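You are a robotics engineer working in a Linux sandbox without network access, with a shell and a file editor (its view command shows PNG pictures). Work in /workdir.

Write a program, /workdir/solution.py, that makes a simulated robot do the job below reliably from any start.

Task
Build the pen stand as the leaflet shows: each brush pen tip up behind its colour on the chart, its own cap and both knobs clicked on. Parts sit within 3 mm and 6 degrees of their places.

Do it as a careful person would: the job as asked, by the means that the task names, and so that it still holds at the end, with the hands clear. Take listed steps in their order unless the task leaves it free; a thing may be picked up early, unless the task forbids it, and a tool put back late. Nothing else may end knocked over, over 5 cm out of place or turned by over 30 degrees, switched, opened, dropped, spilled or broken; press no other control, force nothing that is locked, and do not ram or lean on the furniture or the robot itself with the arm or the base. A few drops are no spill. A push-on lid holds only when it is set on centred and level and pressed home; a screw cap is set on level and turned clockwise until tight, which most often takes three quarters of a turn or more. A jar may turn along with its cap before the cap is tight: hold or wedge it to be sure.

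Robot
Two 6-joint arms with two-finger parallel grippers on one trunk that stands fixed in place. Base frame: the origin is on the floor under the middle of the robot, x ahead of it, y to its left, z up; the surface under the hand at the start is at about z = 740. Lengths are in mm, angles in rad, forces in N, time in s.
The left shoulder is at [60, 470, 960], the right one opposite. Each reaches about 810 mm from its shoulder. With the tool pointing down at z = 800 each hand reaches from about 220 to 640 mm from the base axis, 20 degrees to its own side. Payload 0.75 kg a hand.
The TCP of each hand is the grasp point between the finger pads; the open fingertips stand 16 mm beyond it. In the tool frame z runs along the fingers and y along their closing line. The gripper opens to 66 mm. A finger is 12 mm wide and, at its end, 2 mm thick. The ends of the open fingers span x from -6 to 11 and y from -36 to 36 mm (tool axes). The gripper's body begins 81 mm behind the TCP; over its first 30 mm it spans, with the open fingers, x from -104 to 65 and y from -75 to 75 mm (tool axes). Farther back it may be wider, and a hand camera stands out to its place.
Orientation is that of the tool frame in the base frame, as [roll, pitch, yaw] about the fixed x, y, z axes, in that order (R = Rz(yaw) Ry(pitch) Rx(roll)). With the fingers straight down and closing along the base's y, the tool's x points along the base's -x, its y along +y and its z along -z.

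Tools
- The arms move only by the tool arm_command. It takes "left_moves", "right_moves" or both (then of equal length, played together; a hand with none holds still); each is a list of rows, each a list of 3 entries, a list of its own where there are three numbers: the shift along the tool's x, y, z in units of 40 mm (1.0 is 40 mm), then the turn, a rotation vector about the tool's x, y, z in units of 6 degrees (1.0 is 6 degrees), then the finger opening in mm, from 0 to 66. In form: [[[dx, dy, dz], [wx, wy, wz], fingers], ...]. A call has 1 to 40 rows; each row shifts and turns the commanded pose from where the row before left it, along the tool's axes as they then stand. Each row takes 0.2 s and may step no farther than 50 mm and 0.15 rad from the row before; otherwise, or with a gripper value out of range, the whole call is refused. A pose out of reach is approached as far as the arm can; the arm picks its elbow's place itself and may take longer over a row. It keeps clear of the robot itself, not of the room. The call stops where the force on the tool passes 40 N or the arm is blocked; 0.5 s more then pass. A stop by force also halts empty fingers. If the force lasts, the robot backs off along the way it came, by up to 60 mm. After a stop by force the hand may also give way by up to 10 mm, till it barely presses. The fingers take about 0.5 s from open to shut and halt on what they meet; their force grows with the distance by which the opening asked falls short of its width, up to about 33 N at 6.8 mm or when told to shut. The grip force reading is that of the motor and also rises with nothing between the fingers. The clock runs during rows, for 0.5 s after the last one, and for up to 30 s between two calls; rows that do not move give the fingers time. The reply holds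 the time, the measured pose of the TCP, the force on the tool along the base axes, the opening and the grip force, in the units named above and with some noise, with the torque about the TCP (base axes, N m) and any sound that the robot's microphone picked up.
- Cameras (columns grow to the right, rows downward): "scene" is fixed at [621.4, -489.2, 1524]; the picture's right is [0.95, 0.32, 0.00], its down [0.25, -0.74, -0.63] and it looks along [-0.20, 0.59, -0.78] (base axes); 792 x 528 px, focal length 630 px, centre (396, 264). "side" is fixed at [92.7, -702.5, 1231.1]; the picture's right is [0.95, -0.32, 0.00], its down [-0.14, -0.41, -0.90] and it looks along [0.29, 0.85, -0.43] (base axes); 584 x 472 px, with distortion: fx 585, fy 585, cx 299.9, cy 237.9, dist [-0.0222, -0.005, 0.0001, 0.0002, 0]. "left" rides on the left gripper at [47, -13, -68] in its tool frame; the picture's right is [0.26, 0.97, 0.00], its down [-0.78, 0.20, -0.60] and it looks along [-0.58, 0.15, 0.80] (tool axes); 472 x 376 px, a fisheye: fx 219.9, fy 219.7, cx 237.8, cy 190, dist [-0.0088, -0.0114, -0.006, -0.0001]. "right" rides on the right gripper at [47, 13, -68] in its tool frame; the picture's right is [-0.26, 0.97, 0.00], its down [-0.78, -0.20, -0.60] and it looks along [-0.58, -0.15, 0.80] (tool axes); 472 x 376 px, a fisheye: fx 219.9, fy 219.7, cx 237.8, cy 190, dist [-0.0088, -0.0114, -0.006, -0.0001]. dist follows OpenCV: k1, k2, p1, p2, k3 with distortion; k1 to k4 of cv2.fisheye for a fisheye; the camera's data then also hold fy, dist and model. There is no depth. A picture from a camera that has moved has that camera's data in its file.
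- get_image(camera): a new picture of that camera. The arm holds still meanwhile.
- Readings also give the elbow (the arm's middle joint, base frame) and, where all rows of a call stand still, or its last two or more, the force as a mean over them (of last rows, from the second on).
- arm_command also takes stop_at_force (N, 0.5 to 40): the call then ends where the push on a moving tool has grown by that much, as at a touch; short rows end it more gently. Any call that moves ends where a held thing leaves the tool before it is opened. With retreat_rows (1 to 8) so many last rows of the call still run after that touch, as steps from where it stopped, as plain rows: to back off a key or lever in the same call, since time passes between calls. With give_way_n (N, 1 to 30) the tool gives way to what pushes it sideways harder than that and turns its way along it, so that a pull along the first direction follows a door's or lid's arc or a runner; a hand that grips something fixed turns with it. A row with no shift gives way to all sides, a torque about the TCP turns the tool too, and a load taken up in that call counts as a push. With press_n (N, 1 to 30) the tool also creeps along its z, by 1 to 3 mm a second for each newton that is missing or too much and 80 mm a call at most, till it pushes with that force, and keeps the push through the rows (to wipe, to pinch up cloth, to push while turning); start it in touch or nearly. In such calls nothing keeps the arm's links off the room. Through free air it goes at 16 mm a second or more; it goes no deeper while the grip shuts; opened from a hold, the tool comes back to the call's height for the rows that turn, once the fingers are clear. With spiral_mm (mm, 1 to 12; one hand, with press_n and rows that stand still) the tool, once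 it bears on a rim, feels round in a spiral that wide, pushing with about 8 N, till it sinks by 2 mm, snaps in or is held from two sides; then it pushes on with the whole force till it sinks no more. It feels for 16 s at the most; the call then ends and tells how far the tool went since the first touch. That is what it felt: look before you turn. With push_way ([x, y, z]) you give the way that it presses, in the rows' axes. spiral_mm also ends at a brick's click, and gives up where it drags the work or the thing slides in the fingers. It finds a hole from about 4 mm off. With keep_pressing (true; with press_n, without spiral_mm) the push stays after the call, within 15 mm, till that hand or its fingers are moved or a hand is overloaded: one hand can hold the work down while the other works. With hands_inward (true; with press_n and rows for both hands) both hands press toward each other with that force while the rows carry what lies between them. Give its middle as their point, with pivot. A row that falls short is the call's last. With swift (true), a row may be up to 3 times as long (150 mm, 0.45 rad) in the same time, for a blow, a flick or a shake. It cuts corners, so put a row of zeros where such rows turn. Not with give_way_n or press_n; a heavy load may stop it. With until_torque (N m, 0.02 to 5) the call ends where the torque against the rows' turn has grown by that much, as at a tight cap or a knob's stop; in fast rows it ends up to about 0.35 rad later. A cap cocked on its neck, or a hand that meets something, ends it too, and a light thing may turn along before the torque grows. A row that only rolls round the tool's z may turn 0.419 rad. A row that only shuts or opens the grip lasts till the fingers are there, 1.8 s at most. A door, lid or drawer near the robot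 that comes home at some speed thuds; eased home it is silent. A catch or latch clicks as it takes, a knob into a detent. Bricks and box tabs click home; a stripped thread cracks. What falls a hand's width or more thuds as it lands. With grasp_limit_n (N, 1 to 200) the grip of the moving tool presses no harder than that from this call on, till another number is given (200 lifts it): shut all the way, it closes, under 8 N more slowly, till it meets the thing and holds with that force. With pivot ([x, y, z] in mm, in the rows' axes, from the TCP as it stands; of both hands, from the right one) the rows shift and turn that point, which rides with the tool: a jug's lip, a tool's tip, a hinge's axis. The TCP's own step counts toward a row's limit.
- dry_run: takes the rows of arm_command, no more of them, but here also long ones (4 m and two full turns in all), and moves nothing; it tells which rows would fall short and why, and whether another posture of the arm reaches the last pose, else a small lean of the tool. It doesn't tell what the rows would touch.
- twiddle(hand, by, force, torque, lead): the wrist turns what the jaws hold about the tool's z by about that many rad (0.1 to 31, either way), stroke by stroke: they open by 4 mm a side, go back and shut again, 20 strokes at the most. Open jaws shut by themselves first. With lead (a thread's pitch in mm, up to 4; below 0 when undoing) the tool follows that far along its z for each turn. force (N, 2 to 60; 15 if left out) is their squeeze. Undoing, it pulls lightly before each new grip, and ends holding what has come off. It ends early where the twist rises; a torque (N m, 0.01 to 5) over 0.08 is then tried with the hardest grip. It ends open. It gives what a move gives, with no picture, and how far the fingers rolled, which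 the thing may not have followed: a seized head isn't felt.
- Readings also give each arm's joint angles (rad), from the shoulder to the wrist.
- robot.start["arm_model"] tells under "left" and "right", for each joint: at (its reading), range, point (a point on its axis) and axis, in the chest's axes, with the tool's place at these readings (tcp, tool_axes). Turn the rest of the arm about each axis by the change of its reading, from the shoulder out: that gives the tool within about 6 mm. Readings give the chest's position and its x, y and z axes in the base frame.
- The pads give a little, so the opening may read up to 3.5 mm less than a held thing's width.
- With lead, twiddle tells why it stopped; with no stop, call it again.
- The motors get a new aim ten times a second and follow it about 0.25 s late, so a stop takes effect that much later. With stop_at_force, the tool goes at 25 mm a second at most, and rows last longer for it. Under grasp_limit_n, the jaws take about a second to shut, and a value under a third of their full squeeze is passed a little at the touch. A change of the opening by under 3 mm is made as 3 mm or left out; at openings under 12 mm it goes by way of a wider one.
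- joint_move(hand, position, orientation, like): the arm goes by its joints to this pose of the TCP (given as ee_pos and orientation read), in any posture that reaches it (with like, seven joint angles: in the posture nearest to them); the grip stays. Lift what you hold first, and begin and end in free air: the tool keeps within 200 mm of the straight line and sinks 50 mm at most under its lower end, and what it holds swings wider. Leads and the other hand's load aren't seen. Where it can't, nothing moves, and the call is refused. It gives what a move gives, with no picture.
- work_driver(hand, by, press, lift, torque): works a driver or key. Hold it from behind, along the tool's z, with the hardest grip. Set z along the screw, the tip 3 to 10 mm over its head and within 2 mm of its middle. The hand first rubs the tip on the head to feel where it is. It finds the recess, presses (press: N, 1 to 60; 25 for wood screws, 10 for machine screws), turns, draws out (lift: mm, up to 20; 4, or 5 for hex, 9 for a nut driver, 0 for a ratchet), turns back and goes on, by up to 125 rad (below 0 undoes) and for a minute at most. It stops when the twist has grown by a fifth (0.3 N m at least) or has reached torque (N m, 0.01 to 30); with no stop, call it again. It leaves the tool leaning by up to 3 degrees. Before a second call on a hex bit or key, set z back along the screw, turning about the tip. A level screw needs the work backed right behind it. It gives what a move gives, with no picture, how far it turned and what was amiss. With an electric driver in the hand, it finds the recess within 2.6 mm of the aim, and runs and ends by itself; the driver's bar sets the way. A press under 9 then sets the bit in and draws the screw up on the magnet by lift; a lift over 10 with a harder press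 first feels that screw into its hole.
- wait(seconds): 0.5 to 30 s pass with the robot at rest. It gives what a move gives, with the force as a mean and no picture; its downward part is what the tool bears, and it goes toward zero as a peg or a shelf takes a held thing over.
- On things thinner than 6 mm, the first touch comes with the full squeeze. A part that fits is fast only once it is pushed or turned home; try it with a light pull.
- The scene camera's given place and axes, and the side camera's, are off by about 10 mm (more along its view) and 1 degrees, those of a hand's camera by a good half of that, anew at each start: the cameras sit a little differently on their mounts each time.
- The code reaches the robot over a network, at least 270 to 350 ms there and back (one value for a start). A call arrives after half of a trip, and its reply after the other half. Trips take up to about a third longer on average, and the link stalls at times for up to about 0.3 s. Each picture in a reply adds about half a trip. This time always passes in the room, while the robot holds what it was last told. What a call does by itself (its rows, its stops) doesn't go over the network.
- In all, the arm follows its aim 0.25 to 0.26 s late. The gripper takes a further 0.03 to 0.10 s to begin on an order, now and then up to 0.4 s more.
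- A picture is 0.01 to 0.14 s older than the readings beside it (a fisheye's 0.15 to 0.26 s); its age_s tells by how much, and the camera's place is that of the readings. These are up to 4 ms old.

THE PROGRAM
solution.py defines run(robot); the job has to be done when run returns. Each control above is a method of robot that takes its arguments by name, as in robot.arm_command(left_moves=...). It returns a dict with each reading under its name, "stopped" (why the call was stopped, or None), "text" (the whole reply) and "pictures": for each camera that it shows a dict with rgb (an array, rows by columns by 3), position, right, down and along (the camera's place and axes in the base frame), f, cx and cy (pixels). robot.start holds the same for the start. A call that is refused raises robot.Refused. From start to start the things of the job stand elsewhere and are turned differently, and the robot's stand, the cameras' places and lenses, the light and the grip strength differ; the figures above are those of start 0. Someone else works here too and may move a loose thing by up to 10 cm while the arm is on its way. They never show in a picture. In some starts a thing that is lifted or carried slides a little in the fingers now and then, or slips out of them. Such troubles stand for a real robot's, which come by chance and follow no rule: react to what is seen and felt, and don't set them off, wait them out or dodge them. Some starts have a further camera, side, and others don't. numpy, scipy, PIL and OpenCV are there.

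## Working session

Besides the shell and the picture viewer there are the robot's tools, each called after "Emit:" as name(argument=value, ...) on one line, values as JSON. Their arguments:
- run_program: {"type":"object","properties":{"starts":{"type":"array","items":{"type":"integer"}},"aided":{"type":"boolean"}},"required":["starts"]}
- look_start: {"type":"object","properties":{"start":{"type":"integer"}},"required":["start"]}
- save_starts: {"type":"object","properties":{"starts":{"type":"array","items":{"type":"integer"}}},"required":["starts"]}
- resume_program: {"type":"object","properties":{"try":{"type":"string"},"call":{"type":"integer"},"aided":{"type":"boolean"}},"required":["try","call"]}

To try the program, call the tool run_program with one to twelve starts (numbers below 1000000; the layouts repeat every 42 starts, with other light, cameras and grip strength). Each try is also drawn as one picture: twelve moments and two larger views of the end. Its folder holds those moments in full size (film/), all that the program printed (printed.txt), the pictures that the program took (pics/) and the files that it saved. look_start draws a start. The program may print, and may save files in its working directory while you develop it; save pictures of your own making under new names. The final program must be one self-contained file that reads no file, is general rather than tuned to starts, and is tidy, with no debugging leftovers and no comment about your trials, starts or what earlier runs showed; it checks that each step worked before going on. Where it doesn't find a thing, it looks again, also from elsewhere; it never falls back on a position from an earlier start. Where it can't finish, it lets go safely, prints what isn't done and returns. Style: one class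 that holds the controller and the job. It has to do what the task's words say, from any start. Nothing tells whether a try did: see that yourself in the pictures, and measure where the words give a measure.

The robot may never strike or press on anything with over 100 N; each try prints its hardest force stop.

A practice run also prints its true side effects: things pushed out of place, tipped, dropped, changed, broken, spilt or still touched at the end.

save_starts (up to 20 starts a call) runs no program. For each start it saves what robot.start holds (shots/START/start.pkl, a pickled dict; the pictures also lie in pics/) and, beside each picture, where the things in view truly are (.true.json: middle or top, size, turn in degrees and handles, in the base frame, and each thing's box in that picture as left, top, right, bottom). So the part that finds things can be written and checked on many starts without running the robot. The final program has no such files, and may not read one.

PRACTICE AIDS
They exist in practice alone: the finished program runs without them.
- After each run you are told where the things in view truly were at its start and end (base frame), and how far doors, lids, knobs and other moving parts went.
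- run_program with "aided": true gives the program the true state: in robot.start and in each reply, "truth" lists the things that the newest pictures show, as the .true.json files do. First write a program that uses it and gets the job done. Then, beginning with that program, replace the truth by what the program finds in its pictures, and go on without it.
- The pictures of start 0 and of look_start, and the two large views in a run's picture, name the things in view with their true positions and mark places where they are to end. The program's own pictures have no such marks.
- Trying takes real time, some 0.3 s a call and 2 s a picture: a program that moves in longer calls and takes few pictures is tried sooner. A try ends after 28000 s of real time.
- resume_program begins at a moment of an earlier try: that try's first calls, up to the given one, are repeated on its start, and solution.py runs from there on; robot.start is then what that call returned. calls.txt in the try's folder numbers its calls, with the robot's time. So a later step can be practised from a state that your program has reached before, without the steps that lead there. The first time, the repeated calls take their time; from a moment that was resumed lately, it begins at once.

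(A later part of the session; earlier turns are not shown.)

```bash
cd /workdir; cat src/g_plan.py src/h_work.py src/i_job.py src/z_run.py
```

```text
    # ------------------------------------------------------------ planning

    def station(self, shape, pose, entry=0.0, tilts=(0,)):
        """A place for a part, with the turns about its axis that leave it as it is."""
        turns = range(0, 360, 15 if shape.round else 180 if shape is DECK else 360)
        return Record(pose=pose, on_foot=inv(self.pose(self.foot)) @ pose, entry=entry, holds={},
                      turns=list(product([turn("z", radians(angle)) for angle in turns], tilts)))

    @staticmethod
    def holds(station, hand, grip):
        """The ways for a hand to have a grip on a part at a station, the handiest first."""
        if (hand, grip) not in station.holds:
            found = station.holds[hand, grip] = []
            for spin, tilt in station.turns:
                tool = station.pose @ spin @ grip.pose
                if tilt:
                    pivot = frame(station.pose[:3, :3], apply(tool, (0, 0, 10)))
                    tool = pivot @ turn("x", radians(tilt)) @ inv(pivot) @ tool
                q = inverse(hand, tool, REACH + grip.slack) if tool[2, 2] < 0.1 else None
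                if q is not None:
                    span = norm(apply(tool, (0, 0, -WRIST_TO_TCP)) - shoulder(hand))
                    cost = (np.exp((span - REACH) / 15) + np.exp((0.4 - q[4]) / 0.15)
                            + np.exp((q[4] - 2.1) / 0.1) + 0.1 * (q[3] ** 2 + q[5] ** 2)
                            + (1 + tool[2, 2]) + tilt ** 2 / 40)
                    found.append(Record(hand=hand, grip=grip, station=station, spin=spin,
                                        tool=tool, q=q, cost=cost, gape=None,
                                        on_part=inv(station.pose) @ tool))
            found.sort(key=lambda hold: hold.cost)
        return station.holds[hand, grip]

    @staticmethod
    def backed_off(tool, way):
        """The tool's pose on its way from a hold: back along its fingers and upward."""
        return shift(*way * unit((0, 0, 0.6) - tool[:3, 2])) @ tool

    def check_room(self, hold, scene):
        """Chooses how wide the fingers open for a hold, and adds what tightness costs."""
        grip, entry = hold.grip, hold.station.entry
        tools = [hold.tool, self.backed_off(hold.tool, 15), self.backed_off(hold.tool, 55),
                 shift(z=entry / 2 + 8) @ hold.tool, shift(z=entry + 25) @ hold.tool]
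        hold.gape, cost = 0, np.inf
        postures = [inverse(hold.hand, tool, REACH + 4 + grip.slack) for tool in tools]
        if all(q is not None and abs(q - hold.q).max() < 1.2 for q in postures):
            body = gather([(gripper(grip.width + 8, fingers=False), np.eye(4))])
            room = min(clearance(body, tool, scene) for tool in tools)
            for gape in (16, 10, 6) if room > 4 - grip.slack else ():
                fingers = gather([(gripper(grip.width + gape, False), np.eye(4))])
                gap = min(clearance(fingers, tool, scene) for tool in tools)
                price = 6 / gape + np.exp((8 - room) / 4) + 1.5 * np.exp(-gap / 1.2)
                if gap > -1 - grip.slack and price < cost:
                    hold.gape, cost = gape, price
        hold.cost += cost

    def best_hold(self, station, hand, grip, scene, limit):
        best = None
        for hold in self.holds(station, hand, grip):
            if hold.gape is None and hold.cost < limit:
                self.check_room(hold, scene)
            if hold.cost < limit:
                best, limit = hold, hold.cost
        return best

    def best_leg(self, stations, options, scene):
        """The hand and grip that best serve at all these stations: their cost, and the holds."""
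        bounds = [(grip.cost + sum(min((hold.cost for hold in self.holds(station, hand, grip)),
                                       default=np.inf) for station in stations), hand, grip)
                  for hand, grip in options]
        best, limit = [], 40.0
        for bound, hand, grip in sorted(bounds, key=lambda entry: entry[0]):
            holds, cost = [], grip.cost
            for station in stations if bound < limit else ():
                hold = self.best_hold(station, hand, grip, scene, limit - cost)
                if not hold:
                    break
                holds, cost = holds + [hold], cost + hold.cost
            if len(holds) == len(stations):
                best, limit = holds, cost
        return (limit if best else np.inf), best

    def stopovers(self, part, scene):
        """Places between the arms where a part can wait for another grip."""
        shape, foot = part.shape, self.pose(self.foot)
        if shape is PILLAR:
            return [self.station(shape, foot @ shift(x, ROW_Y, -HOLE_DEPTH), HOLE_DEPTH)
                    for x in PEN_X[1::2]]
        if not shape.round:
            return []
        spots = np.array(list(product(foot[0, 3] + np.arange(-220, -50, 12),
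                                      foot[1, 3] + np.arange(-270, 100, 12), [TABLE + 4])))
        rests = [turn("z", yaw) @ shift(-68, 0, 7) @ LYING for yaw in radians((-50, 0, 50))]
        stations = []
        for rest in rests if part in self.pens else [np.eye(4)]:
            body = apply(rest, shape.solid.cloud)[::9] * (1, 1, 0)
            room = np.min([np.minimum(distance(spots + at, scene), 30) for at in body], 0)
            room[spots[:, 0] + body[:, 0].min() < foot[0, 3] - 235] = 0
            worth = room - 0.1 * np.hypot(spots[:, 0] - 200, 1.5 * spots[:, 1])
            for _ in range(2 if part in self.pens else 3):
                if (room > 12).any():
                    spot = spots[np.argmax(np.where(room > 12, worth, -np.inf))]
                    stations.append(self.station(shape, shift(*spot[:2], TABLE) @ rest))
                    room[norm(spots - spot, axis=1) < 60] = 0
        return stations

    def obstacles(self, part):
        tools = [arm.tool for arm in self.arms.values()]
        return gather(self.solids(but=[part, *tools]) + self.furniture)

    def plan(self, part, goal):
        """The next hold on a part's way to a goal: to take it or, if it is held, to put it."""
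        scene, anyhow = self.obstacles(part), list(product(HANDS, part.shape.grips))
        hand = self.holder(part)
        if hand:
            width = self.arms[hand].grip.width
            start, options = [], [(hand, Record(pose=inv(part.local), width=width, cost=0, slack=3))]
        else:
            tilts = (0, -4, 4, -8, 8, -13, 13, -18, 18) if part is self.chart else (0,)
            start, options = [self.station(part.shape, self.pose(part), 12, tilts)], anyhow
        least, best = self.best_leg(start + [goal], options, scene)
        for stop in self.stopovers(part, scene) if least > 14 else ():
            cost, holds = self.best_leg(start + [stop], options, scene)
            if cost + 4 < least:
                cost += 4 + min(self.best_leg([stop, goal], anyhow, scene)[0], 50)
                if cost < least:
                    least, best = cost, holds
        if not best:
            raise Trouble(f"no grip takes the {part.name} to its place")
        return best[0]

    # ------------------------------------------------------------ taking and putting

    def look(self, hand, *nodes):
        """Learns from a new picture. Gives for each node if it is there, or None if unseen."""
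        view = self.take_view(hand)
        shares = [self.match(view, node) for node in nodes]
        return [None if share is None else bool(share >= 0.55) for share in shares]

    def holder(self, part):
        return next((hand for hand, arm in self.arms.items() if arm.holds is part), None)

    def travel_to(self, hand, tool):
        q = inverse(hand, tool, REACH + 8)
        if q is None:
            raise Trouble(f"the {hand} arm does not reach there")
        self.travel(hand, q)

    def take(self, part, hold):
        hand, arm, width = hold.hand, self.arms[hold.hand], hold.grip.width

        def tool(way):
            return self.backed_off(self.pose(part) @ hold.on_part, way)

        arm.opening = min(width + 30, OPEN)
        self.travel_to(hand, tool(55))
        self.loosen(part, resting_error(part.shape, self.pose(part), 1, 1) * 0.7)
        seen = self.look(hand, part)
        arm.opening = width + hold.gape
        if seen != [False]:
            self.glide(hand, tool(22), 12)
            seen += self.look(hand, part)
        if False in seen or True not in seen:
            raise Lost(part)
        if not self.steer(hand, arm.tool, tool(0), spread((1.8, 1.5, 1.5), 2)):
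            raise Trouble(f"the {hand} hand does not get to the {part.name}")
        self.set_fingers(hand, 0)
        held = inv(self.pose(arm.tool)) @ self.pose(part) @ hold.spin
        off = between(inv(hold.grip.pose), held) * (1, 0, 1, 0, 1, 0)
        self.assume(part, arm.tool, inv(hold.grip.pose) @ motion(off), np.zeros(6))
        arm.holds, arm.grip = part, hold.grip
        self.check_grip(hand)
        self.allow_slip(hand, 1.0, sideways=0.4)
        self.rise(hand, hold.station.entry + 8)
        self.track(hand)

    def check_grip(self, hand):
        arm = self.arms[hand]
        if not max(arm.grip.width - 4.5, 0.7) < arm.width < arm.grip.width + 3:
            raise Lost(arm.holds)

    def allow_slip(self, hand, mm, sideways=0.05):
        """Admits that a held part may have slid or pivoted between the finger pads."""
        part = self.arms[hand].holds
        carry = adjoint(inv(part.local) @ shift(2.5, 0, 8))
        error = spread((mm, sideways, mm), (2 * sideways, 1.8 * mm, 2 * sideways))
        carry[5] *= not part.shape.round
        self.cov[part.at, part.at] += carry @ np.diag(error ** 2) @ carry.T

    def track(self, hand, *landmarks, eye=None):
        """Measures anew how a part sits in a hand and, by the landmarks, where the foot is."""
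        part = self.arms[hand].holds
        self.check_grip(hand)
        view = self.take_view(eye or hand)
        shares = [self.match(view, node, 0.65) for node in landmarks]
        if shares and shares[0] is not None and max(share or 0 for share in shares) < 0.45:
            raise Lost(self.foot)
        before, fits = self.belief(), []
        for mm in (0.4, 2, 7):
            self.allow_slip(hand, mm)
            share = self.match(view, part, 0.6) or 0
            if share >= 0.6:
                fits.append((share - 0.015 * mm, self.belief()))
            self.believe(before)
            if share > 0.9:
                break
        if fits:
            self.believe(max(fits, key=lambda fit: fit[0])[1])
        elif eye is None:
            self.allow_slip(hand, 2)
        self.note('track', view, part, landmarks, [round(float(f[0]), 2) for f in fits])

    def doubt(self, part):
        """How unsure it is, in mm, where the end of a held part is over the foot."""
        _, rows = self.relation(self.foot, part)
        lever = 0 if part.shape.round else 100
        weights = np.square([1, 1, 0.5, 25, 25 + lever / 3, lever])
        return np.sqrt(np.diag(rows @ self.cov @ rows.T) @ weights)

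    def landmarks(self):
        return [node for node in (self.foot, self.deck) if self.foot in (node, node.parent)]

    def watch(self, part, hold):
        """Has the other hand's camera measure a held part over its place."""
        other = OTHER[hold.hand]
        self.arms[other].opening = OPEN
        point = apply(hold.station.pose, (0, 0, hold.station.entry + 15))
        q = self.vantage(other, point, [part, *self.landmarks()], lambda: 3 * self.doubt(part),
                         (150, 200, 270, 350), keep_off=[(self.moving_solid(hold.hand), hold.tool)])
        if q is not None and self.route(other, q):
            self.travel(other, q)
            self.track(hold.hand, *self.landmarks(), eye=other)

    def seat_of(self, hold, height=0.0):
        """The pose of a held part at a height over its station."""
        return shift(z=height) @ self.pose(self.foot) @ hold.station.on_foot @ hold.spin

    def height(self, part, hold):
        return (self.pose(part) - self.seat_of(hold))[2, 3]

    def lower(self, part, hold, height):
        """Takes a held part down to a height over its station, unless something is in the way."""
        self.glide(hold.hand, self.seat_of(hold, height) @ inv(part.local), 5, learn=False)
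        self.note('down', part, self.seat_of(hold))

    def put(self, part, hold):
        """Sets a held part into a station and lets go of it."""
        hand, entry = hold.hand, hold.station.entry
        self.loosen(self.foot, spread((0.4, 0.4, 0), (0, 0, 0.1)))
        self.travel_to(hand, self.seat_of(hold, entry + 25) @ inv(part.local))
        self.track(hand, *self.landmarks())
        if abs(between(hold.grip.pose, inv(part.local)) / spread(4, 6)).max() > 1:
            raise Trouble(f"the {part.name} slid in the fingers")
        self.glide(hand, self.seat_of(hold, entry + 10) @ inv(part.local))
        self.track(hand, *self.landmarks())
        if entry:
            self.insert(part, hold)
        else:
            self.lower(part, hold, -1)
        self.release(hand, hold.gape)

    def insert(self, part, hold):
        """Leads a held part into or onto its seat, feeling round each rim that it meets."""
        hand, entry = hold.hand, hold.station.entry
        if self.doubt(part) > 1.0:
            self.watch(part, hold)
        tolerance = spread((0.8, 0.8, 2), (0.9, 0.9, 3 if part.shape.round else 0.35))
        self.steer(hand, part, self.seat_of(hold, entry + 4), tolerance)
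        self.note('above', part, self.seat_of(hold, entry + 4))
        self.clicked = False
        for rim in part.shape.rims:
            if self.height(part, hold) > rim + 10:
                self.lower(part, hold, rim + 3)
            self.lower(part, hold, rim - 7)
            if self.height(part, hold) > rim - 2.5:
                self.feel_in(hand)
                self.note('felt', part, self.seat_of(hold))
            if self.height(part, hold) > rim - 2.5:
                raise Trouble(f"the {part.name} does not go in")
        for beyond in (3, 7):
            if self.height(part, hold) > 0.7 and not self.clicked:
                self.lower(part, hold, -beyond)
        self.relax(hand)
        self.loosen(self.foot, spread((0.5, 0.5, 0), (0, 0, 0.15)))
        self.track(hand, *self.landmarks())
        self.note('in', part, self.seat_of(hold))
        if self.height(part, hold) > part.shape.snap + 3:
            raise Trouble(f"the {part.name} does not go home")

    def feel_in(self, hand):
        """Searches round a rim under light pressure till the held part sinks in."""
        arm = self.arms[hand]
        down = -self.pose(arm.tool)[2, :3]
        arm.adrift = not self.order(hand, [arm.aim] * 2, press_n=4, spiral_mm=3,
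                                    push_way=down.tolist())
        self.loosen(self.foot, spread((0.6, 0.6, 0), (0, 0, 0.2)))
        self.track(hand, *self.landmarks())

    def release(self, hand, gape):
        """Eases the grip so that the part settles, opens the fingers and backs off."""
        arm = self.arms[hand]
        part, pose = arm.holds, self.pose(arm.holds)
        self.set_fingers(hand, 0, 2)
        self.set_fingers(hand, arm.grip.width + gape)
        arm.holds = None
        self.assume(part, None, pose, resting_error(part.shape, pose, 2, 3))
        self.glide(hand, self.backed_off(self.pose(arm.tool), 55), learn=False)

    def nudge(self, part):
        """Presses on top of a part with shut fingertips, harder each time, till it clicks."""
        station = self.station(part.shape, self.pose(part))
        _, holds = self.best_leg([station], product(HANDS, part.shape.nudges), self.obstacles(part))
        if not holds:
            raise Trouble(f"no finger reaches the top of the {part.name}")
        hand, arm = holds[0].hand, self.arms[holds[0].hand]

        def tool(height):
            return shift(z=height) @ self.pose(part) @ holds[0].on_part

        arm.opening = 0.0
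        self.travel_to(hand, tool(22))
        self.look(hand, *self.landmarks(), part)
        self.steer(hand, arm.tool, tool(5), spread(1.3, 3))
        self.glide(hand, tool(-2), 4, learn=False)
        for force in (14, 22, 30):
            if not self.clicked:
                self.push(hand, force)
                self.note('push', force, self.clicked, between(tool(0), self.pose(arm.tool))[:3])
        self.rise(hand, 30)
        self.loosen(self.foot, spread((1, 1, 0), (0, 0, 0.3)))
        return hand

    # ------------------------------------------------------------ the job

    def furnish(self):
        """Marks the racks, the leaflet's easel and the ground beside the kit as taken."""
        found = [part for part in self.parts if part.local is not None]
        self.furniture = [(part.shape.rack, part.local) for part in found
                          if part.shape.rack and part.local[2, 3] > TABLE + 2.5
                          and (part not in self.pens or part.local[2, 3] > TABLE + 13)]
        x, y = self.foot.local[:2, 3]
        cloud = np.vstack([apply(part.local, part.shape.solid.cloud) for part in found])
        right, left = cloud[:, 1].min() - 35, cloud[:, 1].max() + 35
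        beside = cloud[(cloud[:, 0] > x + 140) & (cloud[:, 1] < y - 150), 1]
        edge = beside.max(initial=y - 330) + 20
        easel = (oblong(x + 160, x + 400, edge, y + 280, 0), oblong(x + 315, x + 400, edge, y + 280, 270))
        zones = solid(easel, block(x - 260, x + 400, left, 900, 0, 35),
                      block(x - 30, x + 400, left + 40, 900, 0, 115),
                      block(x - 260, x + 400, -900, right, 0, 40),
                      block(x + 40, x + 400, -900, right, 0, 60), pitch=20)
        self.furniture.append((zones, shift(z=TABLE)))
        knobs = [knob.local[:3, 3] for knob in self.knobs if knob in found and knob.local[2, 3] > TABLE + 10]
        if len(knobs) == 2:
            dx, dy, _ = (knobs[0] - knobs[1]) * np.sign(knobs[0][1] - knobs[1][1])
            self.furniture.append((KNOB_RACK, shift(*np.mean(knobs, 0)) @ turn("z", -np.arctan2(dx, dy))))
        caps = np.array([cap.local[:2, 3] for cap in self.caps
                         if cap in found and cap.local[2, 2] > 0.9 and cap.local[2, 3] > TABLE + 5])
        if len(caps) > 1:
            caps = caps[np.argsort(caps[:, 1])]
            way, span = unit(caps[-1] - caps[0]), round(norm(caps[-1] - caps[0]) / 40)
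            for k in range(span - 6, 7):
                self.furniture.append((PEG, shift(*caps[0] + 40 * k * way, TABLE)
                                       @ turn("z", -np.arctan2(*way))))

    def look_around(self, x, y):
        """Close pictures of a place on the table, from the nearer hand."""
        hand = "left" if y > 0 else "right"
        self.arms[hand].opening = OPEN
        views = [self.overview(hand, x + dx, y + dy, 215) for dx, dy in ((-30, -45), (30, 0), (-30, 45))]
        for view in views:
            self.prepare(view)
        self.adopt(self.reading)
        return views

    def locate(self, part, places):
        """Finds a part: around some likely places first, then all over the table."""
        for x, y in places:
            if self.find(part, self.look_around(x, y)):
                return
        views = self.survey()
        for view in views:
            self.prepare(view)
        if not self.find(part, views):
            raise Trouble(f"the {part.name} is not to be seen")

    def explore(self):
        views = self.calibrate()
        parts = [self.deck, self.chart, *self.pens, *self.pillars, *self.knobs, *self.caps]
        missing = [part for part in parts if not self.find(part, views)]
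        self.note('missing', [p.name for p in missing])
        for part in missing:
            self.locate(part, [pose[:2, 3] for _, pose in self.candidates(part.shape, views, 3)])
        self.furnish()

    def recover(self, trouble):
        """Gets the hands clear after a step went wrong, and finds again what was lost."""
        lost = trouble.part if isinstance(trouble, Lost) else None
        last = self.pose(lost) if lost else None
        for hand, arm in self.arms.items():
            if arm.holds and arm.holds is lost:
                self.set_fingers(hand, arm.grip.width + 10)
                arm.holds = None
            tool = self.pose(arm.tool)
            if clearance(self.moving_solid(hand), tool, self.surroundings(hand)) < 15:
                self.rise(hand, arm.holds.shape.entry + 20 if arm.holds else 40)
        if lost is self.foot:
            raise Trouble("foot moved")
        if lost:
            lost.parent = lost.local = None
            self.locate(lost, [last[:2, 3]])

    def seated(self, part, place, hand):
        """Checks by sight that a part sits at its place on the foot."""
        self.assume(part, self.foot, place, spread((0.6, 0.6, 2.5), (0.8, 0.8, 0 if part.shape.round else 0.2)))
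        seen = self.look(hand, *self.landmarks()[:1], part)[-1]
        off = between(place, part.local)
        self.note('seated', part.name, seen, off[:3], np.degrees(off[3:]), self.clicked)
        return seen

    def install(self, part, place):
        """Takes a part to its place on the foot, over stopovers and mishaps."""
        for _ in range(10):
            try:
                entering = place @ CHART_ENTRY if part is self.chart else place
                goal = self.station(part.shape, self.pose(self.foot) @ entering, part.shape.entry)
                hold = self.plan(part, goal)
                self.note('plan', part, hold, hold.station is goal)
                if not self.holder(part):
                    self.take(part, hold)
                    continue
                self.put(part, hold)
                if hold.station is not goal:
                    continue
                place = place @ hold.spin
                if self.seated(part, place, hold.hand) is False:
                    raise Lost(part)
                if part.shape.snap and not self.clicked:
                    self.seated(part, place, self.nudge(part))
                return
            except Trouble as trouble:
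                self.note('TROUBLE', trouble)
                self.recover(trouble)
        raise Trouble(f"the {part.name} is not in its place")

    def steps(self):
        """The parts and their places on the foot, in the order of the leaflet."""
        ends = sorted(PILLAR_X, key=lambda x: x * self.foot.local[1, 0])
        pillars, knobs = (sorted(pair, key=lambda part: part.local[1, 3])
                          for pair in (self.pillars, self.knobs))
        return ([(pillar, shift(x, ROW_Y, -HOLE_DEPTH)) for pillar, x in zip(pillars, ends)][::-1]
                + [(self.deck, shift(0, ROW_Y, DECK_Z))]
                + [(knob, shift(x, ROW_Y, DECK_Z + DECK_THICKNESS)) for knob, x in zip(knobs, ends)][::-1]
                + [(self.chart, shift(0, SLOT_Y, -HOLE_DEPTH))]
                + [(pen, shift(x, ROW_Y, -HOLE_DEPTH)) for pen, x in zip(self.pens, PEN_X)]
                + [(cap, shift(x, ROW_Y, 112 - HOLE_DEPTH)) for cap, x in zip(self.caps, PEN_X)])

    def build(self):
        self.explore()
        for part, place in self.steps():
            self.install(part, place)
        for hand in HANDS:
            self.rest(hand)
def run(robot):
    PenStand(robot).build()
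```

```bash
cd /workdir; cat dev/exp.py dev/looks.py dev/calls.py util.py; ls runs/019_start27
```

```text
import sys; sys.path[:0]=['/workdir/dev']
from tap import *
import os
def err(ps,node,goal):
    T=ps.pose(node); e=between(goal,T); return np.r_[T[:3,3]-goal[:3,3],np.degrees(goal[:3,:3]@e[3:])]
def f(x):
    if isinstance(x,np.ndarray): return '['+' '.join(f'{v:.1f}' for v in x.ravel())+']'
    if isinstance(x,float): return f'{x:.2f}'
    return str(x)
class Dev(PenStand):
    base=0
    def n(s): return s.robot.n+s.base
    def log(s,*a): open('notes.txt','a').write(f'[{s.n()}] '+' '.join(map(f,a))+'\n')
    def note(s,tag,*a):
        if tag=='track':
            view,part,marks,fits=a; s.picture(view,[*marks,part]); h=s.holder(part); e=between(inv(s.arms[h].grip.pose),part.local)
            return s.log(' track',view.hand[0],*[f'{r or 0:.2f}' for n,r in s.shown if n is not part],fits,np.r_[e[:3],np.degrees(e[3:])],'doubt',s.doubt(part),'w',s.arms[h].width,s.truth(part))
        if tag in('above','down','felt','in'):
            h=s.holder(a[0]); return s.log(' ',tag,err(s,*a),'F',s.force(h))
        if tag=='plan':
            part,hold,fin=a; g=hold.grip.pose
            return s.log('plan',part.name,'put' if s.holder(part) else 'take','GOAL' if fin else '',hold.hand,'grip',np.degrees(np.arccos(-g[2,2])),g[:3,3],'lean',np.degrees(np.arccos(-hold.tool[2,2])),'q',np.degrees(hold.q).round(),'gape',hold.gape,'cost',hold.cost)
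        s.log(tag,*a)
        if tag=='TROUBLE': print(s.n(),a[0])
    def order(s,hand,*a,**k):
        r=super().order(hand,*a,**k)
        t=[l[:90] for l in s.reading['text'].splitlines() if not l.startswith(('left','right','chest','time','stops so'))]
        if t: s.log('   TEXT',t)
        return r
    def truth(s,part):
        T=s.robot.log[-1][2].get('truth') or []; c=apply(s.pose(part),(part.shape.solid.cloud.max(0)+part.shape.solid.cloud.min(0))/2)
        key=part.name.replace(' pen',' brush pen').replace(' cap',' brush pen cap')
        T=[t for t in T if t['name'].endswith(key)]
        if not T: return ''
        t=min(T,key=lambda t:norm(c-t['centre'])); return f"true {[int(v) for v in t['centre']]} t{t.get('tilt')} est {f(c)}"
    def take_view(s,hand):
        s.shown=[]; s.last=super().take_view(hand); s.seen.append((s.n(),hand,s.flat(),{h:(a.width,a.holds and s.nodes.index(a.holds)) for h,a in s.arms.items()})); return s.last
    def flat(s):
        c,n,a=s.belief(); return c.astype('f4'),[(p if p is None or isinstance(p,str) else s.nodes.index(p),l) for p,l in n],a
    def unflat(s,b): s.believe((b[0].astype(float),[(s.nodes[p] if isinstance(p,int) else p,l) for p,l in b[1]],b[2]))
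    def match(s,view,node,*a,**k):
        r=super().match(view,node,*a,**k); s.shown.append((node,r)); return r
    def picture(s,view,nodes):
        im=draw(s,view,nodes); cv2.putText(im,f'{s.n()} {view.hand} '+' '.join(f'{n.name} {x or 0:.2f}' for n,x in s.shown),(5,25),0,.8,(0,255,255),2)
        cv2.imwrite(f'look_{s.n():04d}.jpg',im[...,::-1])
    def look(s,hand,*nodes):
        r=super().look(hand,*nodes); s.picture(s.last,nodes); s.log(' look',hand[0],*[f'{n.name} {x and round(x,2)}' for n,x in s.shown],s.truth(nodes[-1])); return r
    def force(s,h): return np.array(s.reading.get(h+'_mean force') or s.reading[h+'_ft_force'])
    def install(s,part,place):
        s.snaps[s.n()]=s.snapshot(part); t=s.reading['time']
        super().install(part,place); s.log('=== done',part.name,round(s.reading['time']))
    def snapshot(s,part):
        ix=lambda n:n if n is None or isinstance(n,str) else s.nodes.index(n)
        return dict(part=s.nodes.index(part),cov=s.cov.copy(),nodes=[(ix(n.parent),n.local) for n in s.nodes],furniture=s.furniture,
            arms={h:{k:np.copy(v) if isinstance(v,np.ndarray) else v for k,v in vars(a).items() if k in('q','width','opening','offsets','aim','more_play')} for h,a in s.arms.items()},
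            lenses=s.lenses,steps=[(ix(p),T) for p,T in s.todo])
    def restore(s,S):
        s.cov=S['cov']; s.furniture=S['furniture']; s.lenses=S['lenses']
        for n,(p,l) in zip(s.nodes,S['nodes']): n.parent=s.nodes[p] if isinstance(p,int) else p; n.local=l
        for h,a in s.arms.items(): vars(a).update(S['arms'][h])
        s.todo=[(s.nodes[i],T) for i,T in S['steps']]
        return [p for p,_ in s.todo].index(s.nodes[S['part']])
    def steps(s):
        s.todo=super().steps(); return s.todo
def main(robot,upto=99,resume=None,hook=None):
    tap=Tap(robot); t0=time.time()
    if resume:
        S=pickle.load(open(f'/workdir/runs/{resume[0]}/snaps.pkl','rb'))[resume[1]]; tap.start={**robot.start,'pictures':S['lenses']}
    ps=Dev(tap); ps.snaps={}; ps.seen=[]; ps.shown=[]
    try:
        if resume: ps.base=resume[1]; k=ps.restore(S)
        elif upto==99: ps.build(); k=99
        elif upto==0:
            V=ps.calibrate(); [ps.find(p,V) for p in [ps.deck,ps.chart,*ps.pens,*ps.pillars,*ps.knobs,*ps.caps]]; ps.furnish(); ps.steps(); k=0
        else: ps.explore(); ps.steps(); k=0
        if hook: hook(ps)
        for p,T in ps.todo[k:upto]: ps.install(p,T)
    except Exception: traceback.print_exc(file=sys.stdout,limit=-3)
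    print('calls',tap.n,'real',round(time.time()-t0),'robot',round(tap.spent))
    pickle.dump(ps.snaps,open('snaps.pkl','wb')); tap.dump(base=ps.base,seen=ps.seen,belief=ps.flat())
import sys,glob,cv2; sys.path.insert(0,'/workdir'); import util
run=sys.argv[1]; fs=sorted(glob.glob(f'/workdir/runs/{run}/look_*.jpg'))
if len(sys.argv)>2:
    want=[int(a) for a in sys.argv[2].split(',')]; fs=[min(fs,key=lambda f:abs(int(f[-8:-4])-w)) for w in want]
n=int(sys.argv[3]) if len(sys.argv)>3 else 3
ims=[cv2.imread(f)[...,::-1] for f in fs]; k=min(1,1700/(n*ims[0].shape[1]))
util.grid('a',[cv2.resize(i,None,fx=k,fy=k,interpolation=cv2.INTER_AREA) for i in ims],n)
import sys; sys.path[:0]=['/workdir/dev']
from tap import *
D=load(sys.argv[1]); a,b=map(int,sys.argv[2].split('-')); base=D.get('base',0)
for i,(n,k,r) in enumerate(D['log'],1+base):
    if a<=i<=b and n!='get_image':
        for h in HANDS:
            if h+'_moves' in k or k.get('hand')==h or n=='wait':
                m=k.get(h+'_moves',[]); s=np.sum([x[0] for x in m],0)*40 if m else 0
                print(i,h[0],len(m),'sum',np.round(s,1),'open',m and m[-1][2],{x:y for x,y in k.items() if 'moves' not in x},'t',r['time'],'pos',r[h+'_ee_pos'],'F',r[h+'_ft_force'],'w',r[h+'_gripper_width'],r[h+'_grip_force'],(r['stopped'] or '')[:60])
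                if len(sys.argv)>3: print('    ',[l for l in r['text'].splitlines() if not l.startswith(('left','right','chest','time'))])
import pickle, json, numpy as np, cv2
def load(s): return pickle.load(open(f'/workdir/shots/{s}/start.pkl','rb'))
def truth(s,cam='scene'): return json.load(open(f'/workdir/shots/{s}/pics/000_{cam}.true.json'))['things']
def save(name,rgb,k=1):
    if k!=1: rgb=cv2.resize(rgb,None,fx=k,fy=k,interpolation=cv2.INTER_CUBIC)
    cv2.imwrite(f'/workdir/v/{name}.png',np.ascontiguousarray(rgb[...,::-1]))
def proj(p,X):
    X=np.asarray(X,float)-p['position']
    x,y,z=X@p['right'],X@p['down'],X@p['along']
    if p.get('model')=='fisheye':
        r=np.hypot(x,y)+1e-9; t=np.arctan2(r,z); k=p['dist']
        d=t*(1+k[0]*t**2+k[1]*t**4+k[2]*t**6+k[3]*t**8)/r
        return np.stack([p['cx']+p['f']*x*d,p['cy']+p['fy']*y*d],-1)
    x,y=x/z,y/z
    if 'dist' in p:
        k=p['dist']; r2=x*x+y*y; d=1+k[0]*r2+k[1]*r2*r2+k[4]*r2**3
        x,y=x*d+2*k[2]*x*y+k[3]*(r2+2*x*x),y*d+k[2]*(r2+2*y*y)+2*k[3]*x*y
    return np.stack([p['cx']+p['f']*x,p['cy']+p.get('fy',p['f'])*y],-1)
def ortho(p,z=752,x0=180,x1=800,y0=-520,y1=500,res=1.0):
    xs=np.arange(x1,x0,-res); ys=np.arange(y1,y0,-res)
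    X=np.stack([np.repeat(xs[:,None],len(ys),1),np.repeat(ys[None],len(xs),0),np.full((len(xs),len(ys)),z)],-1)
    uv=proj(p,X).astype(np.float32)
    return cv2.remap(p['rgb'],uv[...,0],uv[...,1],cv2.INTER_CUBIC)
def pics(run,tag=None):
    L=pickle.load(open(f'/workdir/runs/{run}/log.pkl','rb'))
    out=[]
    for e in L:
        if e[0]=='pic' and (tag is None or e[2]==tag):
            p=e[3]['pictures'][e[1]]; p['cam']=e[1]; p['tag']=e[2]; p['r']=e[4]; p['truth']=e[3].get('truth'); out.append(p)
    return out
def grid(name,ims,n,k=1):
    ims=list(ims); h=max(i.shape[0] for i in ims); w=max(i.shape[1] for i in ims)
    ims=[np.pad(i,((0,h-i.shape[0]),(0,w-i.shape[1]),(0,0))) for i in ims]
    while len(ims)%n: ims.append(np.zeros_like(ims[0]))
    save(name,np.vstack([np.hstack(ims[i:i+n]) for i in range(0,len(ims),n)]),k)
calls.txt
film
film.png
log.pkl
look_0045.jpg
look_0047.jpg
look_0054.jpg
look_0056.jpg
look_0058.jpg
look_0062.jpg
look_0066.jpg
look_0068.jpg
look_0075.jpg
look_0079.jpg
look_0081.jpg
look_0083.jpg
look_0088.jpg
look_0090.jpg
look_0092.jpg
look_0098.jpg
look_0102.jpg
look_0105.jpg
look_0107.jpg
look_0112.jpg
look_0114.jpg
look_0116.jpg
look_0126.jpg
look_0130.jpg
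look_0132.jpg
look_0134.jpg
look_0139.jpg
look_0141.jpg
look_0143.jpg
look_0150.jpg
look_0152.jpg
look_0156.jpg
look_0158.jpg
look_0160.jpg
look_0167.jpg
look_0171.jpg
look_0173.jpg
look_0184.jpg
look_0186.jpg
look_0188.jpg
look_0196.jpg
look_0198.jpg
look_0200.jpg
look_0209.jpg
look_0213.jpg
look_0215.jpg
look_0228.jpg
look_0230.jpg
look_0232.jpg
look_0237.jpg
notes.txt
pics
printed.txt
snaps.pkl
solution.py
```

```bash
cd /workdir; cut -c1-230 runs/019_start27/notes.txt
```

```text
[43] missing []
[43] plan pillar take  left grip 27.00 [0.4 0.0 40.7] lean 27.14 q [42.0 65.0 40.0 2.0 48.0 -3.0] gape 16 cost 1.09
[45]  look l pillar 0.96 true [557, 8, 776] t0 est [557.9 10.3 775.4]
[47]  look l pillar 0.93 true [557, 8, 776] t0 est [557.6 10.1 776.0]
[54]  track l [0.75, 0.74, 0.67] [-1.0 0.4 0.4 -0.2 0.9 -0.0] doubt 0.94 w 16.60 true [558, 7, 818] t0 est [558.5 9.7 818.1]
[54] plan pillar put GOAL left grip 27.90 [0.8 -0.6 40.4] lean 27.66 q [45.0 38.0 92.0 -36.0 50.0 100.0] gape 16 cost 0.88
[56]  track l 0.98 [0.83, 0.8, 0.73] [-1.0 0.4 0.3 -0.3 1.1 0.0] doubt 0.36 w 16.60 true [466, 190, 823] t1 est [467.0 194.1 823.5]
[58]  track l 0.98 [0.78, 0.74, 0.67] [-1.0 0.5 0.3 -0.3 1.2 0.0] doubt 0.34 w 16.60 true [466, 190, 810] t1 est [466.9 193.5 809.7]
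[59]   above [-0.3 0.1 0.4 -0.0 -0.1 0.0] F [0.6 -0.1 2.9]
[60]   down [2.9 2.2 10.9 0.4 -0.4 -0.4] F [-4.8 3.6 11.8]
[61]    TEXT ['the left tool went since the first touch: [-8.1, -4.1, -1.6]']
[62]  track l 0.94 [0.73, 0.66] [3.6 0.4 3.8 -0.2 -8.7 0.0] doubt 0.35 w 16.60 true [460, 188, 800] t11 est [460.1 191.4 799.9]
[62]   felt [-1.1 0.2 12.8 5.3 -9.2 -0.4] F [0.9 1.2 6.1]
[62] TROUBLE the pillar does not go in
[63] plan pillar put GOAL left grip 18.32 [2.4 -0.5 37.0] lean 18.07 q [40.0 36.0 93.0 -22.0 43.0 72.0] gape 16 cost 0.70
[66]  track l 1.00 [0.79, 0.78, 0.7] [3.9 0.4 3.8 -0.1 -9.5 0.0] doubt 0.33 w 16.60 true [465, 192, 820] t1 est [465.6 195.1 820.3]
[68]  track l 0.96 [0.8, 0.77, 0.71] [3.7 0.4 3.8 -0.1 -9.7 0.0] doubt 0.33 w 16.60 true [464, 192, 805] t1 est [464.7 195.1 805.3]
[71]   above [0.6 -0.3 -1.6 0.1 -0.0 0.1] F [4.1 -2.5 -1.8]
[72]   down [-0.3 0.6 5.1 -0.1 -0.1 -0.0] F [3.3 -2.3 2.8]
[73]   down [0.0 0.2 -1.2 -0.1 -0.2 -0.1] F [-4.1 2.7 7.1]
[75]  track l 0.95 [0.81, 0.78, 0.71] [4.1 0.4 4.0 -0.1 -10.3 0.0] doubt 0.36 w 16.60 true [467, 192, 787] t2 est [467.1 194.8 786.8]
[75]   in [0.6 0.4 -1.0 0.1 -0.8 -0.1] F [2.2 -1.8 4.5]
[79]  look l foot 0.98 pillar 0.91 true [467, 192, 787] t0 est [467.1 194.7 787.2]
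[79] seated pillar True [0.2 0.1 -0.6] [-0.0 -0.1 0.0] False
[79] === done pillar 179
[79] plan pillar take  right grip 15.00 [1.4 0.0 40.5] lean 14.84 q [35.0 42.0 82.0 4.0 41.0 -13.0] gape 16 cost 0.54
[81]  look r pillar 0.97 true [500, -156, 776] t0 est [501.1 -154.0 776.1]
[83]  look r pillar 0.97 true [500, -156, 776] t0 est [501.1 -153.7 775.7]
[88]  track r [0.75, 0.76, 0.68] [1.4 -0.4 0.1 -0.2 1.2 -0.0] doubt 1.34 w 16.60 true [500, -156, 819] t0 est [502.2 -152.6 817.8]
[88] plan pillar put GOAL right grip 16.18 [-0.9 0.3 40.4] lean 16.02 q [44.0 46.0 72.0 1.0 46.0 -3.0] gape 16 cost 0.49
[90]  track r 0.91 [0.76, 0.72, 0.65] [1.5 -0.4 -0.0 -0.2 1.2 -0.0] doubt 0.46 w 16.60 true [470, -68, 824] t1 est [472.3 -63.9 822.5]
[92]  track r 0.85 [0.72, 0.71, 0.64] [1.4 -0.4 -0.1 -0.1 1.4 -0.0] doubt 0.44 w 16.60 true [472, -70, 807] t1 est [473.8 -66.2 806.4]
[94]   above [0.5 -0.6 0.4 -0.0 0.1 -0.1] F [5.2 4.2 -1.2]
[95]   down [0.6 0.4 6.9 0.3 -0.4 0.2] F [0.5 1.8 2.6]
[96]   down [1.0 0.7 -1.4 0.4 -0.2 0.1] F [-3.7 -4.1 1.8]
[98]  track r 0.94 [0.73, 0.68, 0.61] [1.7 -0.4 0.0 -0.1 0.9 -0.0] doubt 0.56 w 16.60 true [472, -69, 787] t2 est [473.9 -65.0 786.2]
[98]   in [1.1 0.9 -1.4 0.7 -0.5 0.2] F [1.5 2.5 -1.1]
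[102]  look r foot 0.99 pillar 1.0 true [473, -68, 787] t0 est [473.0 -65.7 787.3]
[102] seated pillar True [0.1 -0.2 -0.3] [-0.3 -0.5 -0.0] False
[102] === done pillar 214
[102] plan deck take  left grip 27.00 [-49.6 0.0 8.7] lean 27.14 q [56.0 61.0 51.0 23.0 49.0 -50.0] gape 16 cost 0.98
[105]  look l deck 0.96 true [363, -146, 756] t0 est [363.4 -143.5 757.2]
[107]  look l deck 0.92 true [363, -146, 756] t0 est [363.3 -143.4 757.3]
[112]  track l [0.82, 0.81, 0.74] [-1.4 -0.1 -1.1 0.0 0.4 0.0] doubt 1.17 w 31.10 true [363, -145, 792] t0 est [363.2 -141.5 793.7]
[112] plan deck put GOAL left grip 27.36 [-48.3 0.1 9.5] lean 27.34 q [33.0 39.0 84.0 32.0 46.0 -76.0] gape 16 cost 0.80
[114]  track l 0.98 [0.76, 0.74, 0.68] [-1.4 -0.1 -1.1 0.1 0.3 0.0] doubt 0.95 w 31.10 true [470, 63, 848] t0 est [470.2 66.8 849.0]
[116]  track l 0.97 [0.76, 0.74, 0.66] [-1.4 -0.1 -1.1 0.1 0.4 0.1] doubt 0.92 w 31.10 true [468, 62, 832] t0 est [467.6 65.5 832.4]
[121]   above [-0.2 0.2 -0.5 0.2 0.0 -0.1] F [-3.9 2.7 1.0]
[122]   down [-1.4 0.0 13.0 0.0 0.1 -0.1] F [-2.3 2.2 0.7]
[123]   down [0.0 -0.2 0.8 -0.2 0.1 0.1] F [-2.6 3.0 6.6]
[124]   down [2.2 -2.0 1.8 -0.6 -0.5 0.2] F [-4.6 3.5 11.9]
[126]  track l 0.91 [0.79, 0.77, 0.69] [-1.5 0.0 -1.5 0.0 1.1 0.1] doubt 1.02 w 31.10 true [473, 59, 809] t0 est [472.5 62.4 809.8]
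[126]   in [2.4 -2.1 2.0 0.0 -0.4 0.2] F [-2.9 2.1 0.2]
[130]  look l foot 1.0 deck 0.96 true [470, 62, 808] t0 est [470.3 64.5 808.2]
[130] seated deck True [-0.0 0.1 0.4] [0.0 -0.1 0.2] False
[130] === done deck 260
[130] plan knob take  right grip 0.00 [2.5 0.0 19.0] lean 0.62 q [30.0 43.0 81.0 -1.0 56.0 1.0] gape 16 cost 0.48
[132]  look r knob 1.0 true [488, -225, 765] t0 est [489.0 -223.2 764.4]
[134]  look r knob 0.97 true [488, -225, 765] t0 est [489.3 -222.9 765.0]
[139]  track r [0.66, 0.76, 0.7] [-1.0 -0.3 -0.5 -0.8 -5.5 0.0] doubt 1.76 w 17.80 true [489, -225, 794] t0 est [489.1 -222.5 793.3]
[139] plan knob put  right grip 5.59 [5.3 0.0 19.0] lean 5.59 q [62.0 55.0 60.0 1.0 71.0 2.0] gape 16 cost 0.51
[141]  track r 0.88 0.88 [0.81, 0.82, 0.75] [-0.9 -0.2 -0.7 -0.9 -4.4 -0.0] doubt 1.43 w 17.80 true [301, -3, 775] t6 est [301.4 -0.7 774.8]
[143]  track r 0.92 0.11 [0.85, 0.78, 0.75] [-1.0 -0.2 -0.6 -0.9 -4.2 -0.0] doubt 1.26 w 17.80 true [303, -4, 759] t5 est [302.7 -1.3 758.9]
[144]   down [0.3 -0.4 0.5 -0.0 -0.1 0.1] F [0.3 0.6 5.7]
[147] plan knob take  left grip 0.00 [2.5 0.0 19.0] lean 0.11 q [63.0 51.0 68.0 -0.0 61.0 3.0] gape 16 cost 0.44
[150]  look l knob 1.0 true [302, -5, 749] t0 est [303.0 -2.6 748.5]
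[152]  look l knob 1.0 true [302, -5, 749] t0 est [302.7 -2.8 748.6]
[156]  track l [0.76, 0.77, 0.7] [2.0 0.6 2.0 1.1 -2.4 0.0] doubt 1.48 w 17.80 true [297, -8, 790] t1 est [298.1 -5.5 790.8]
[156] plan knob put GOAL left grip 2.60 [1.2 -0.3 16.9] lean 2.83 q [33.0 38.0 78.0 2.0 66.0 19.0] gape 16 cost 0.81
[158]  track l 1.00 0.79 [0.8, 0.82, 0.74] [2.0 0.6 2.1 1.3 -3.6 -0.0] doubt 0.86 w 17.80 true [465, 193, 857] t3 est [465.5 196.4 856.0]
[160]  track l 1.00 0.73 [0.8, 0.77, 0.7] [2.0 0.6 1.7 1.5 -4.3 -0.0] doubt 0.72 w 17.80 true [465, 192, 842] t4 est [465.3 195.5 840.4]
[163]   above [0.7 0.6 -0.2 0.2 0.0 -0.1] F [0.1 -1.0 -2.3]
[164]   down [0.0 -0.2 2.4 0.1 0.2 -0.2] F [0.7 0.2 1.7]
[165]   down [1.7 -0.3 -0.3 -0.1 -0.3 -0.2] F [0.0 0.2 9.0]
[167]  track l 1.00 0.71 [0.71, 0.69, 0.58] [2.1 0.7 1.9 1.6 -4.5 -0.0] doubt 0.66 w 17.80 true [469, 191, 823] t5 est [469.6 194.2 821.1]
[167]   in [1.8 -0.7 0.3 -0.2 -0.8 -0.1] F [-2.4 2.0 2.0]
[171]  look l foot 1.0 knob 1.0 true [467, 191, 822] t0 est [467.9 194.7 820.0]
[171] seated knob True [0.2 -0.1 -0.8] [0.3 -0.4 -0.0] False
[173]  look l foot 0.99 deck 0.85 knob 1.0 true [467, 191, 822] t0 est [467.6 194.4 821.6]
[177]    TEXT ['heard: snap']
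[178] push 14 False [-0.8 0.2 -0.8]
[180] push 22 False [0.8 0.1 -0.8]
[181]    TEXT ['stopped in row 9 (left hand): the force on the tool passed its limit at 41 N (the readings']
[182] push 30 False [0.3 0.4 -1.3]
[184]  look l foot 1.0 knob 1.0 true [468, 192, 821] t0 est [467.8 195.0 819.7]
[184] seated knob True [0.3 -0.2 -1.2] [0.1 -0.5 -0.0] False
[184] === done knob 363
[184] plan knob take  right grip 0.00 [2.5 0.0 19.0] lean 0.61 q [23.0 39.0 89.0 -0.0 52.0 9.0] gape 16 cost 0.47
[186]  look r knob 1.0 true [494, -285, 765] t0 est [494.0 -282.7 764.5]
[188]  look r knob 0.94 true [494, -285, 765] t0 est [494.4 -282.6 763.9]
[196]  track r [0.82, 0.79, 0.72] [1.0 -0.1 1.0 -0.2 -1.3 0.0] doubt 1.86 w 17.80 true [495, -284, 795] t0 est [495.9 -281.4 793.7]
[196] plan knob put GOAL right grip 1.27 [1.9 0.1 17.9] lean 1.49 q [44.0 57.0 40.0 1.0 83.0 57.0] gape 16 cost 1.21
[198]  track r 1.00 1.00 [0.72, 0.68, 0.65] [1.1 -0.2 1.0 -0.2 -1.5 0.0] doubt 0.95 w 17.80 true [473, -62, 859] t2 est [473.6 -58.8 858.0]
[200]  track r 1.00 1.00 [0.74, 0.76, 0.69] [1.1 -0.2 1.1 -0.3 -2.5 0.0] doubt 1.28 w 17.80 true [473, -67, 841] t2 est [474.1 -64.0 840.1]
[205]   above [-1.5 0.5 0.2 0.1 0.1 0.1] F [6.0 5.5 -0.9]
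[206]   down [-0.2 -1.2 2.0 -0.2 0.1 0.1] F [1.2 0.6 1.6]
[207]   down [1.3 -0.2 0.3 0.1 -0.1 -0.0] F [1.4 0.3 6.8]
[209]  track r 1.00 1.00 [0.71, 0.69, 0.58] [1.2 -0.2 1.3 -0.4 -3.0 0.0] doubt 1.13 w 17.40 true [473, -68, 823] t2 est [473.8 -65.9 821.5]
[209]   in [0.7 -0.5 0.7 -0.1 -0.5 0.1] F [-2.9 -3.3 -0.8]
[213]  look r foot 1.0 knob 1.0 true [473, -68, 822] t0 est [473.7 -65.6 820.2]
[213] seated knob True [0.4 -0.2 -0.5] [-0.2 -0.4 0.0] False
[215]  look r foot 1.0 deck 0.88 knob 1.0 true [473, -68, 822] t0 est [473.4 -65.4 821.6]
[221]    TEXT ['heard: snap']
[222] push 14 False [1.6 -0.2 -0.6]
[224] push 22 False [3.0 0.3 -1.3]
[226] push 30 False [7.3 2.1 -1.7]
[228]  look r foot 1.0 knob 1.0 true [473, -68, 821] t0 est [473.7 -65.3 819.9]
[228] seated knob True [0.0 0.2 -0.8] [0.3 -0.2 0.0] False
[228] === done knob 434
[228] plan chart take  left grip 0.00 [2.5 0.0 44.0] lean 7.38 q [28.0 47.0 68.0 -4.0 58.0 -63.0] gape 16 cost 0.54
[230]  look l chart 0.69 true [559, 221, 765] t0 est [560.5 223.7 769.9]
[232]  look l chart 0.66 true [559, 221, 765] t0 est [560.1 223.7 770.0]
[237]  track l [0.88, 0.86, 0.8] [0.6 -0.3 -4.7 -0.3 -2.5 -0.3] doubt 1.80 w 1.90 true [562, 220, 800] t7 est [561.5 222.7 800.4]
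[237] plan chart put GOAL left grip 2.54 [4.0 -0.0 48.6] lean 4.01 q [49.0 51.0 58.0 -4.0 71.0 -38.0] gape 10 cost 0.84
[239] TROUBLE the foot is not where it should be
```

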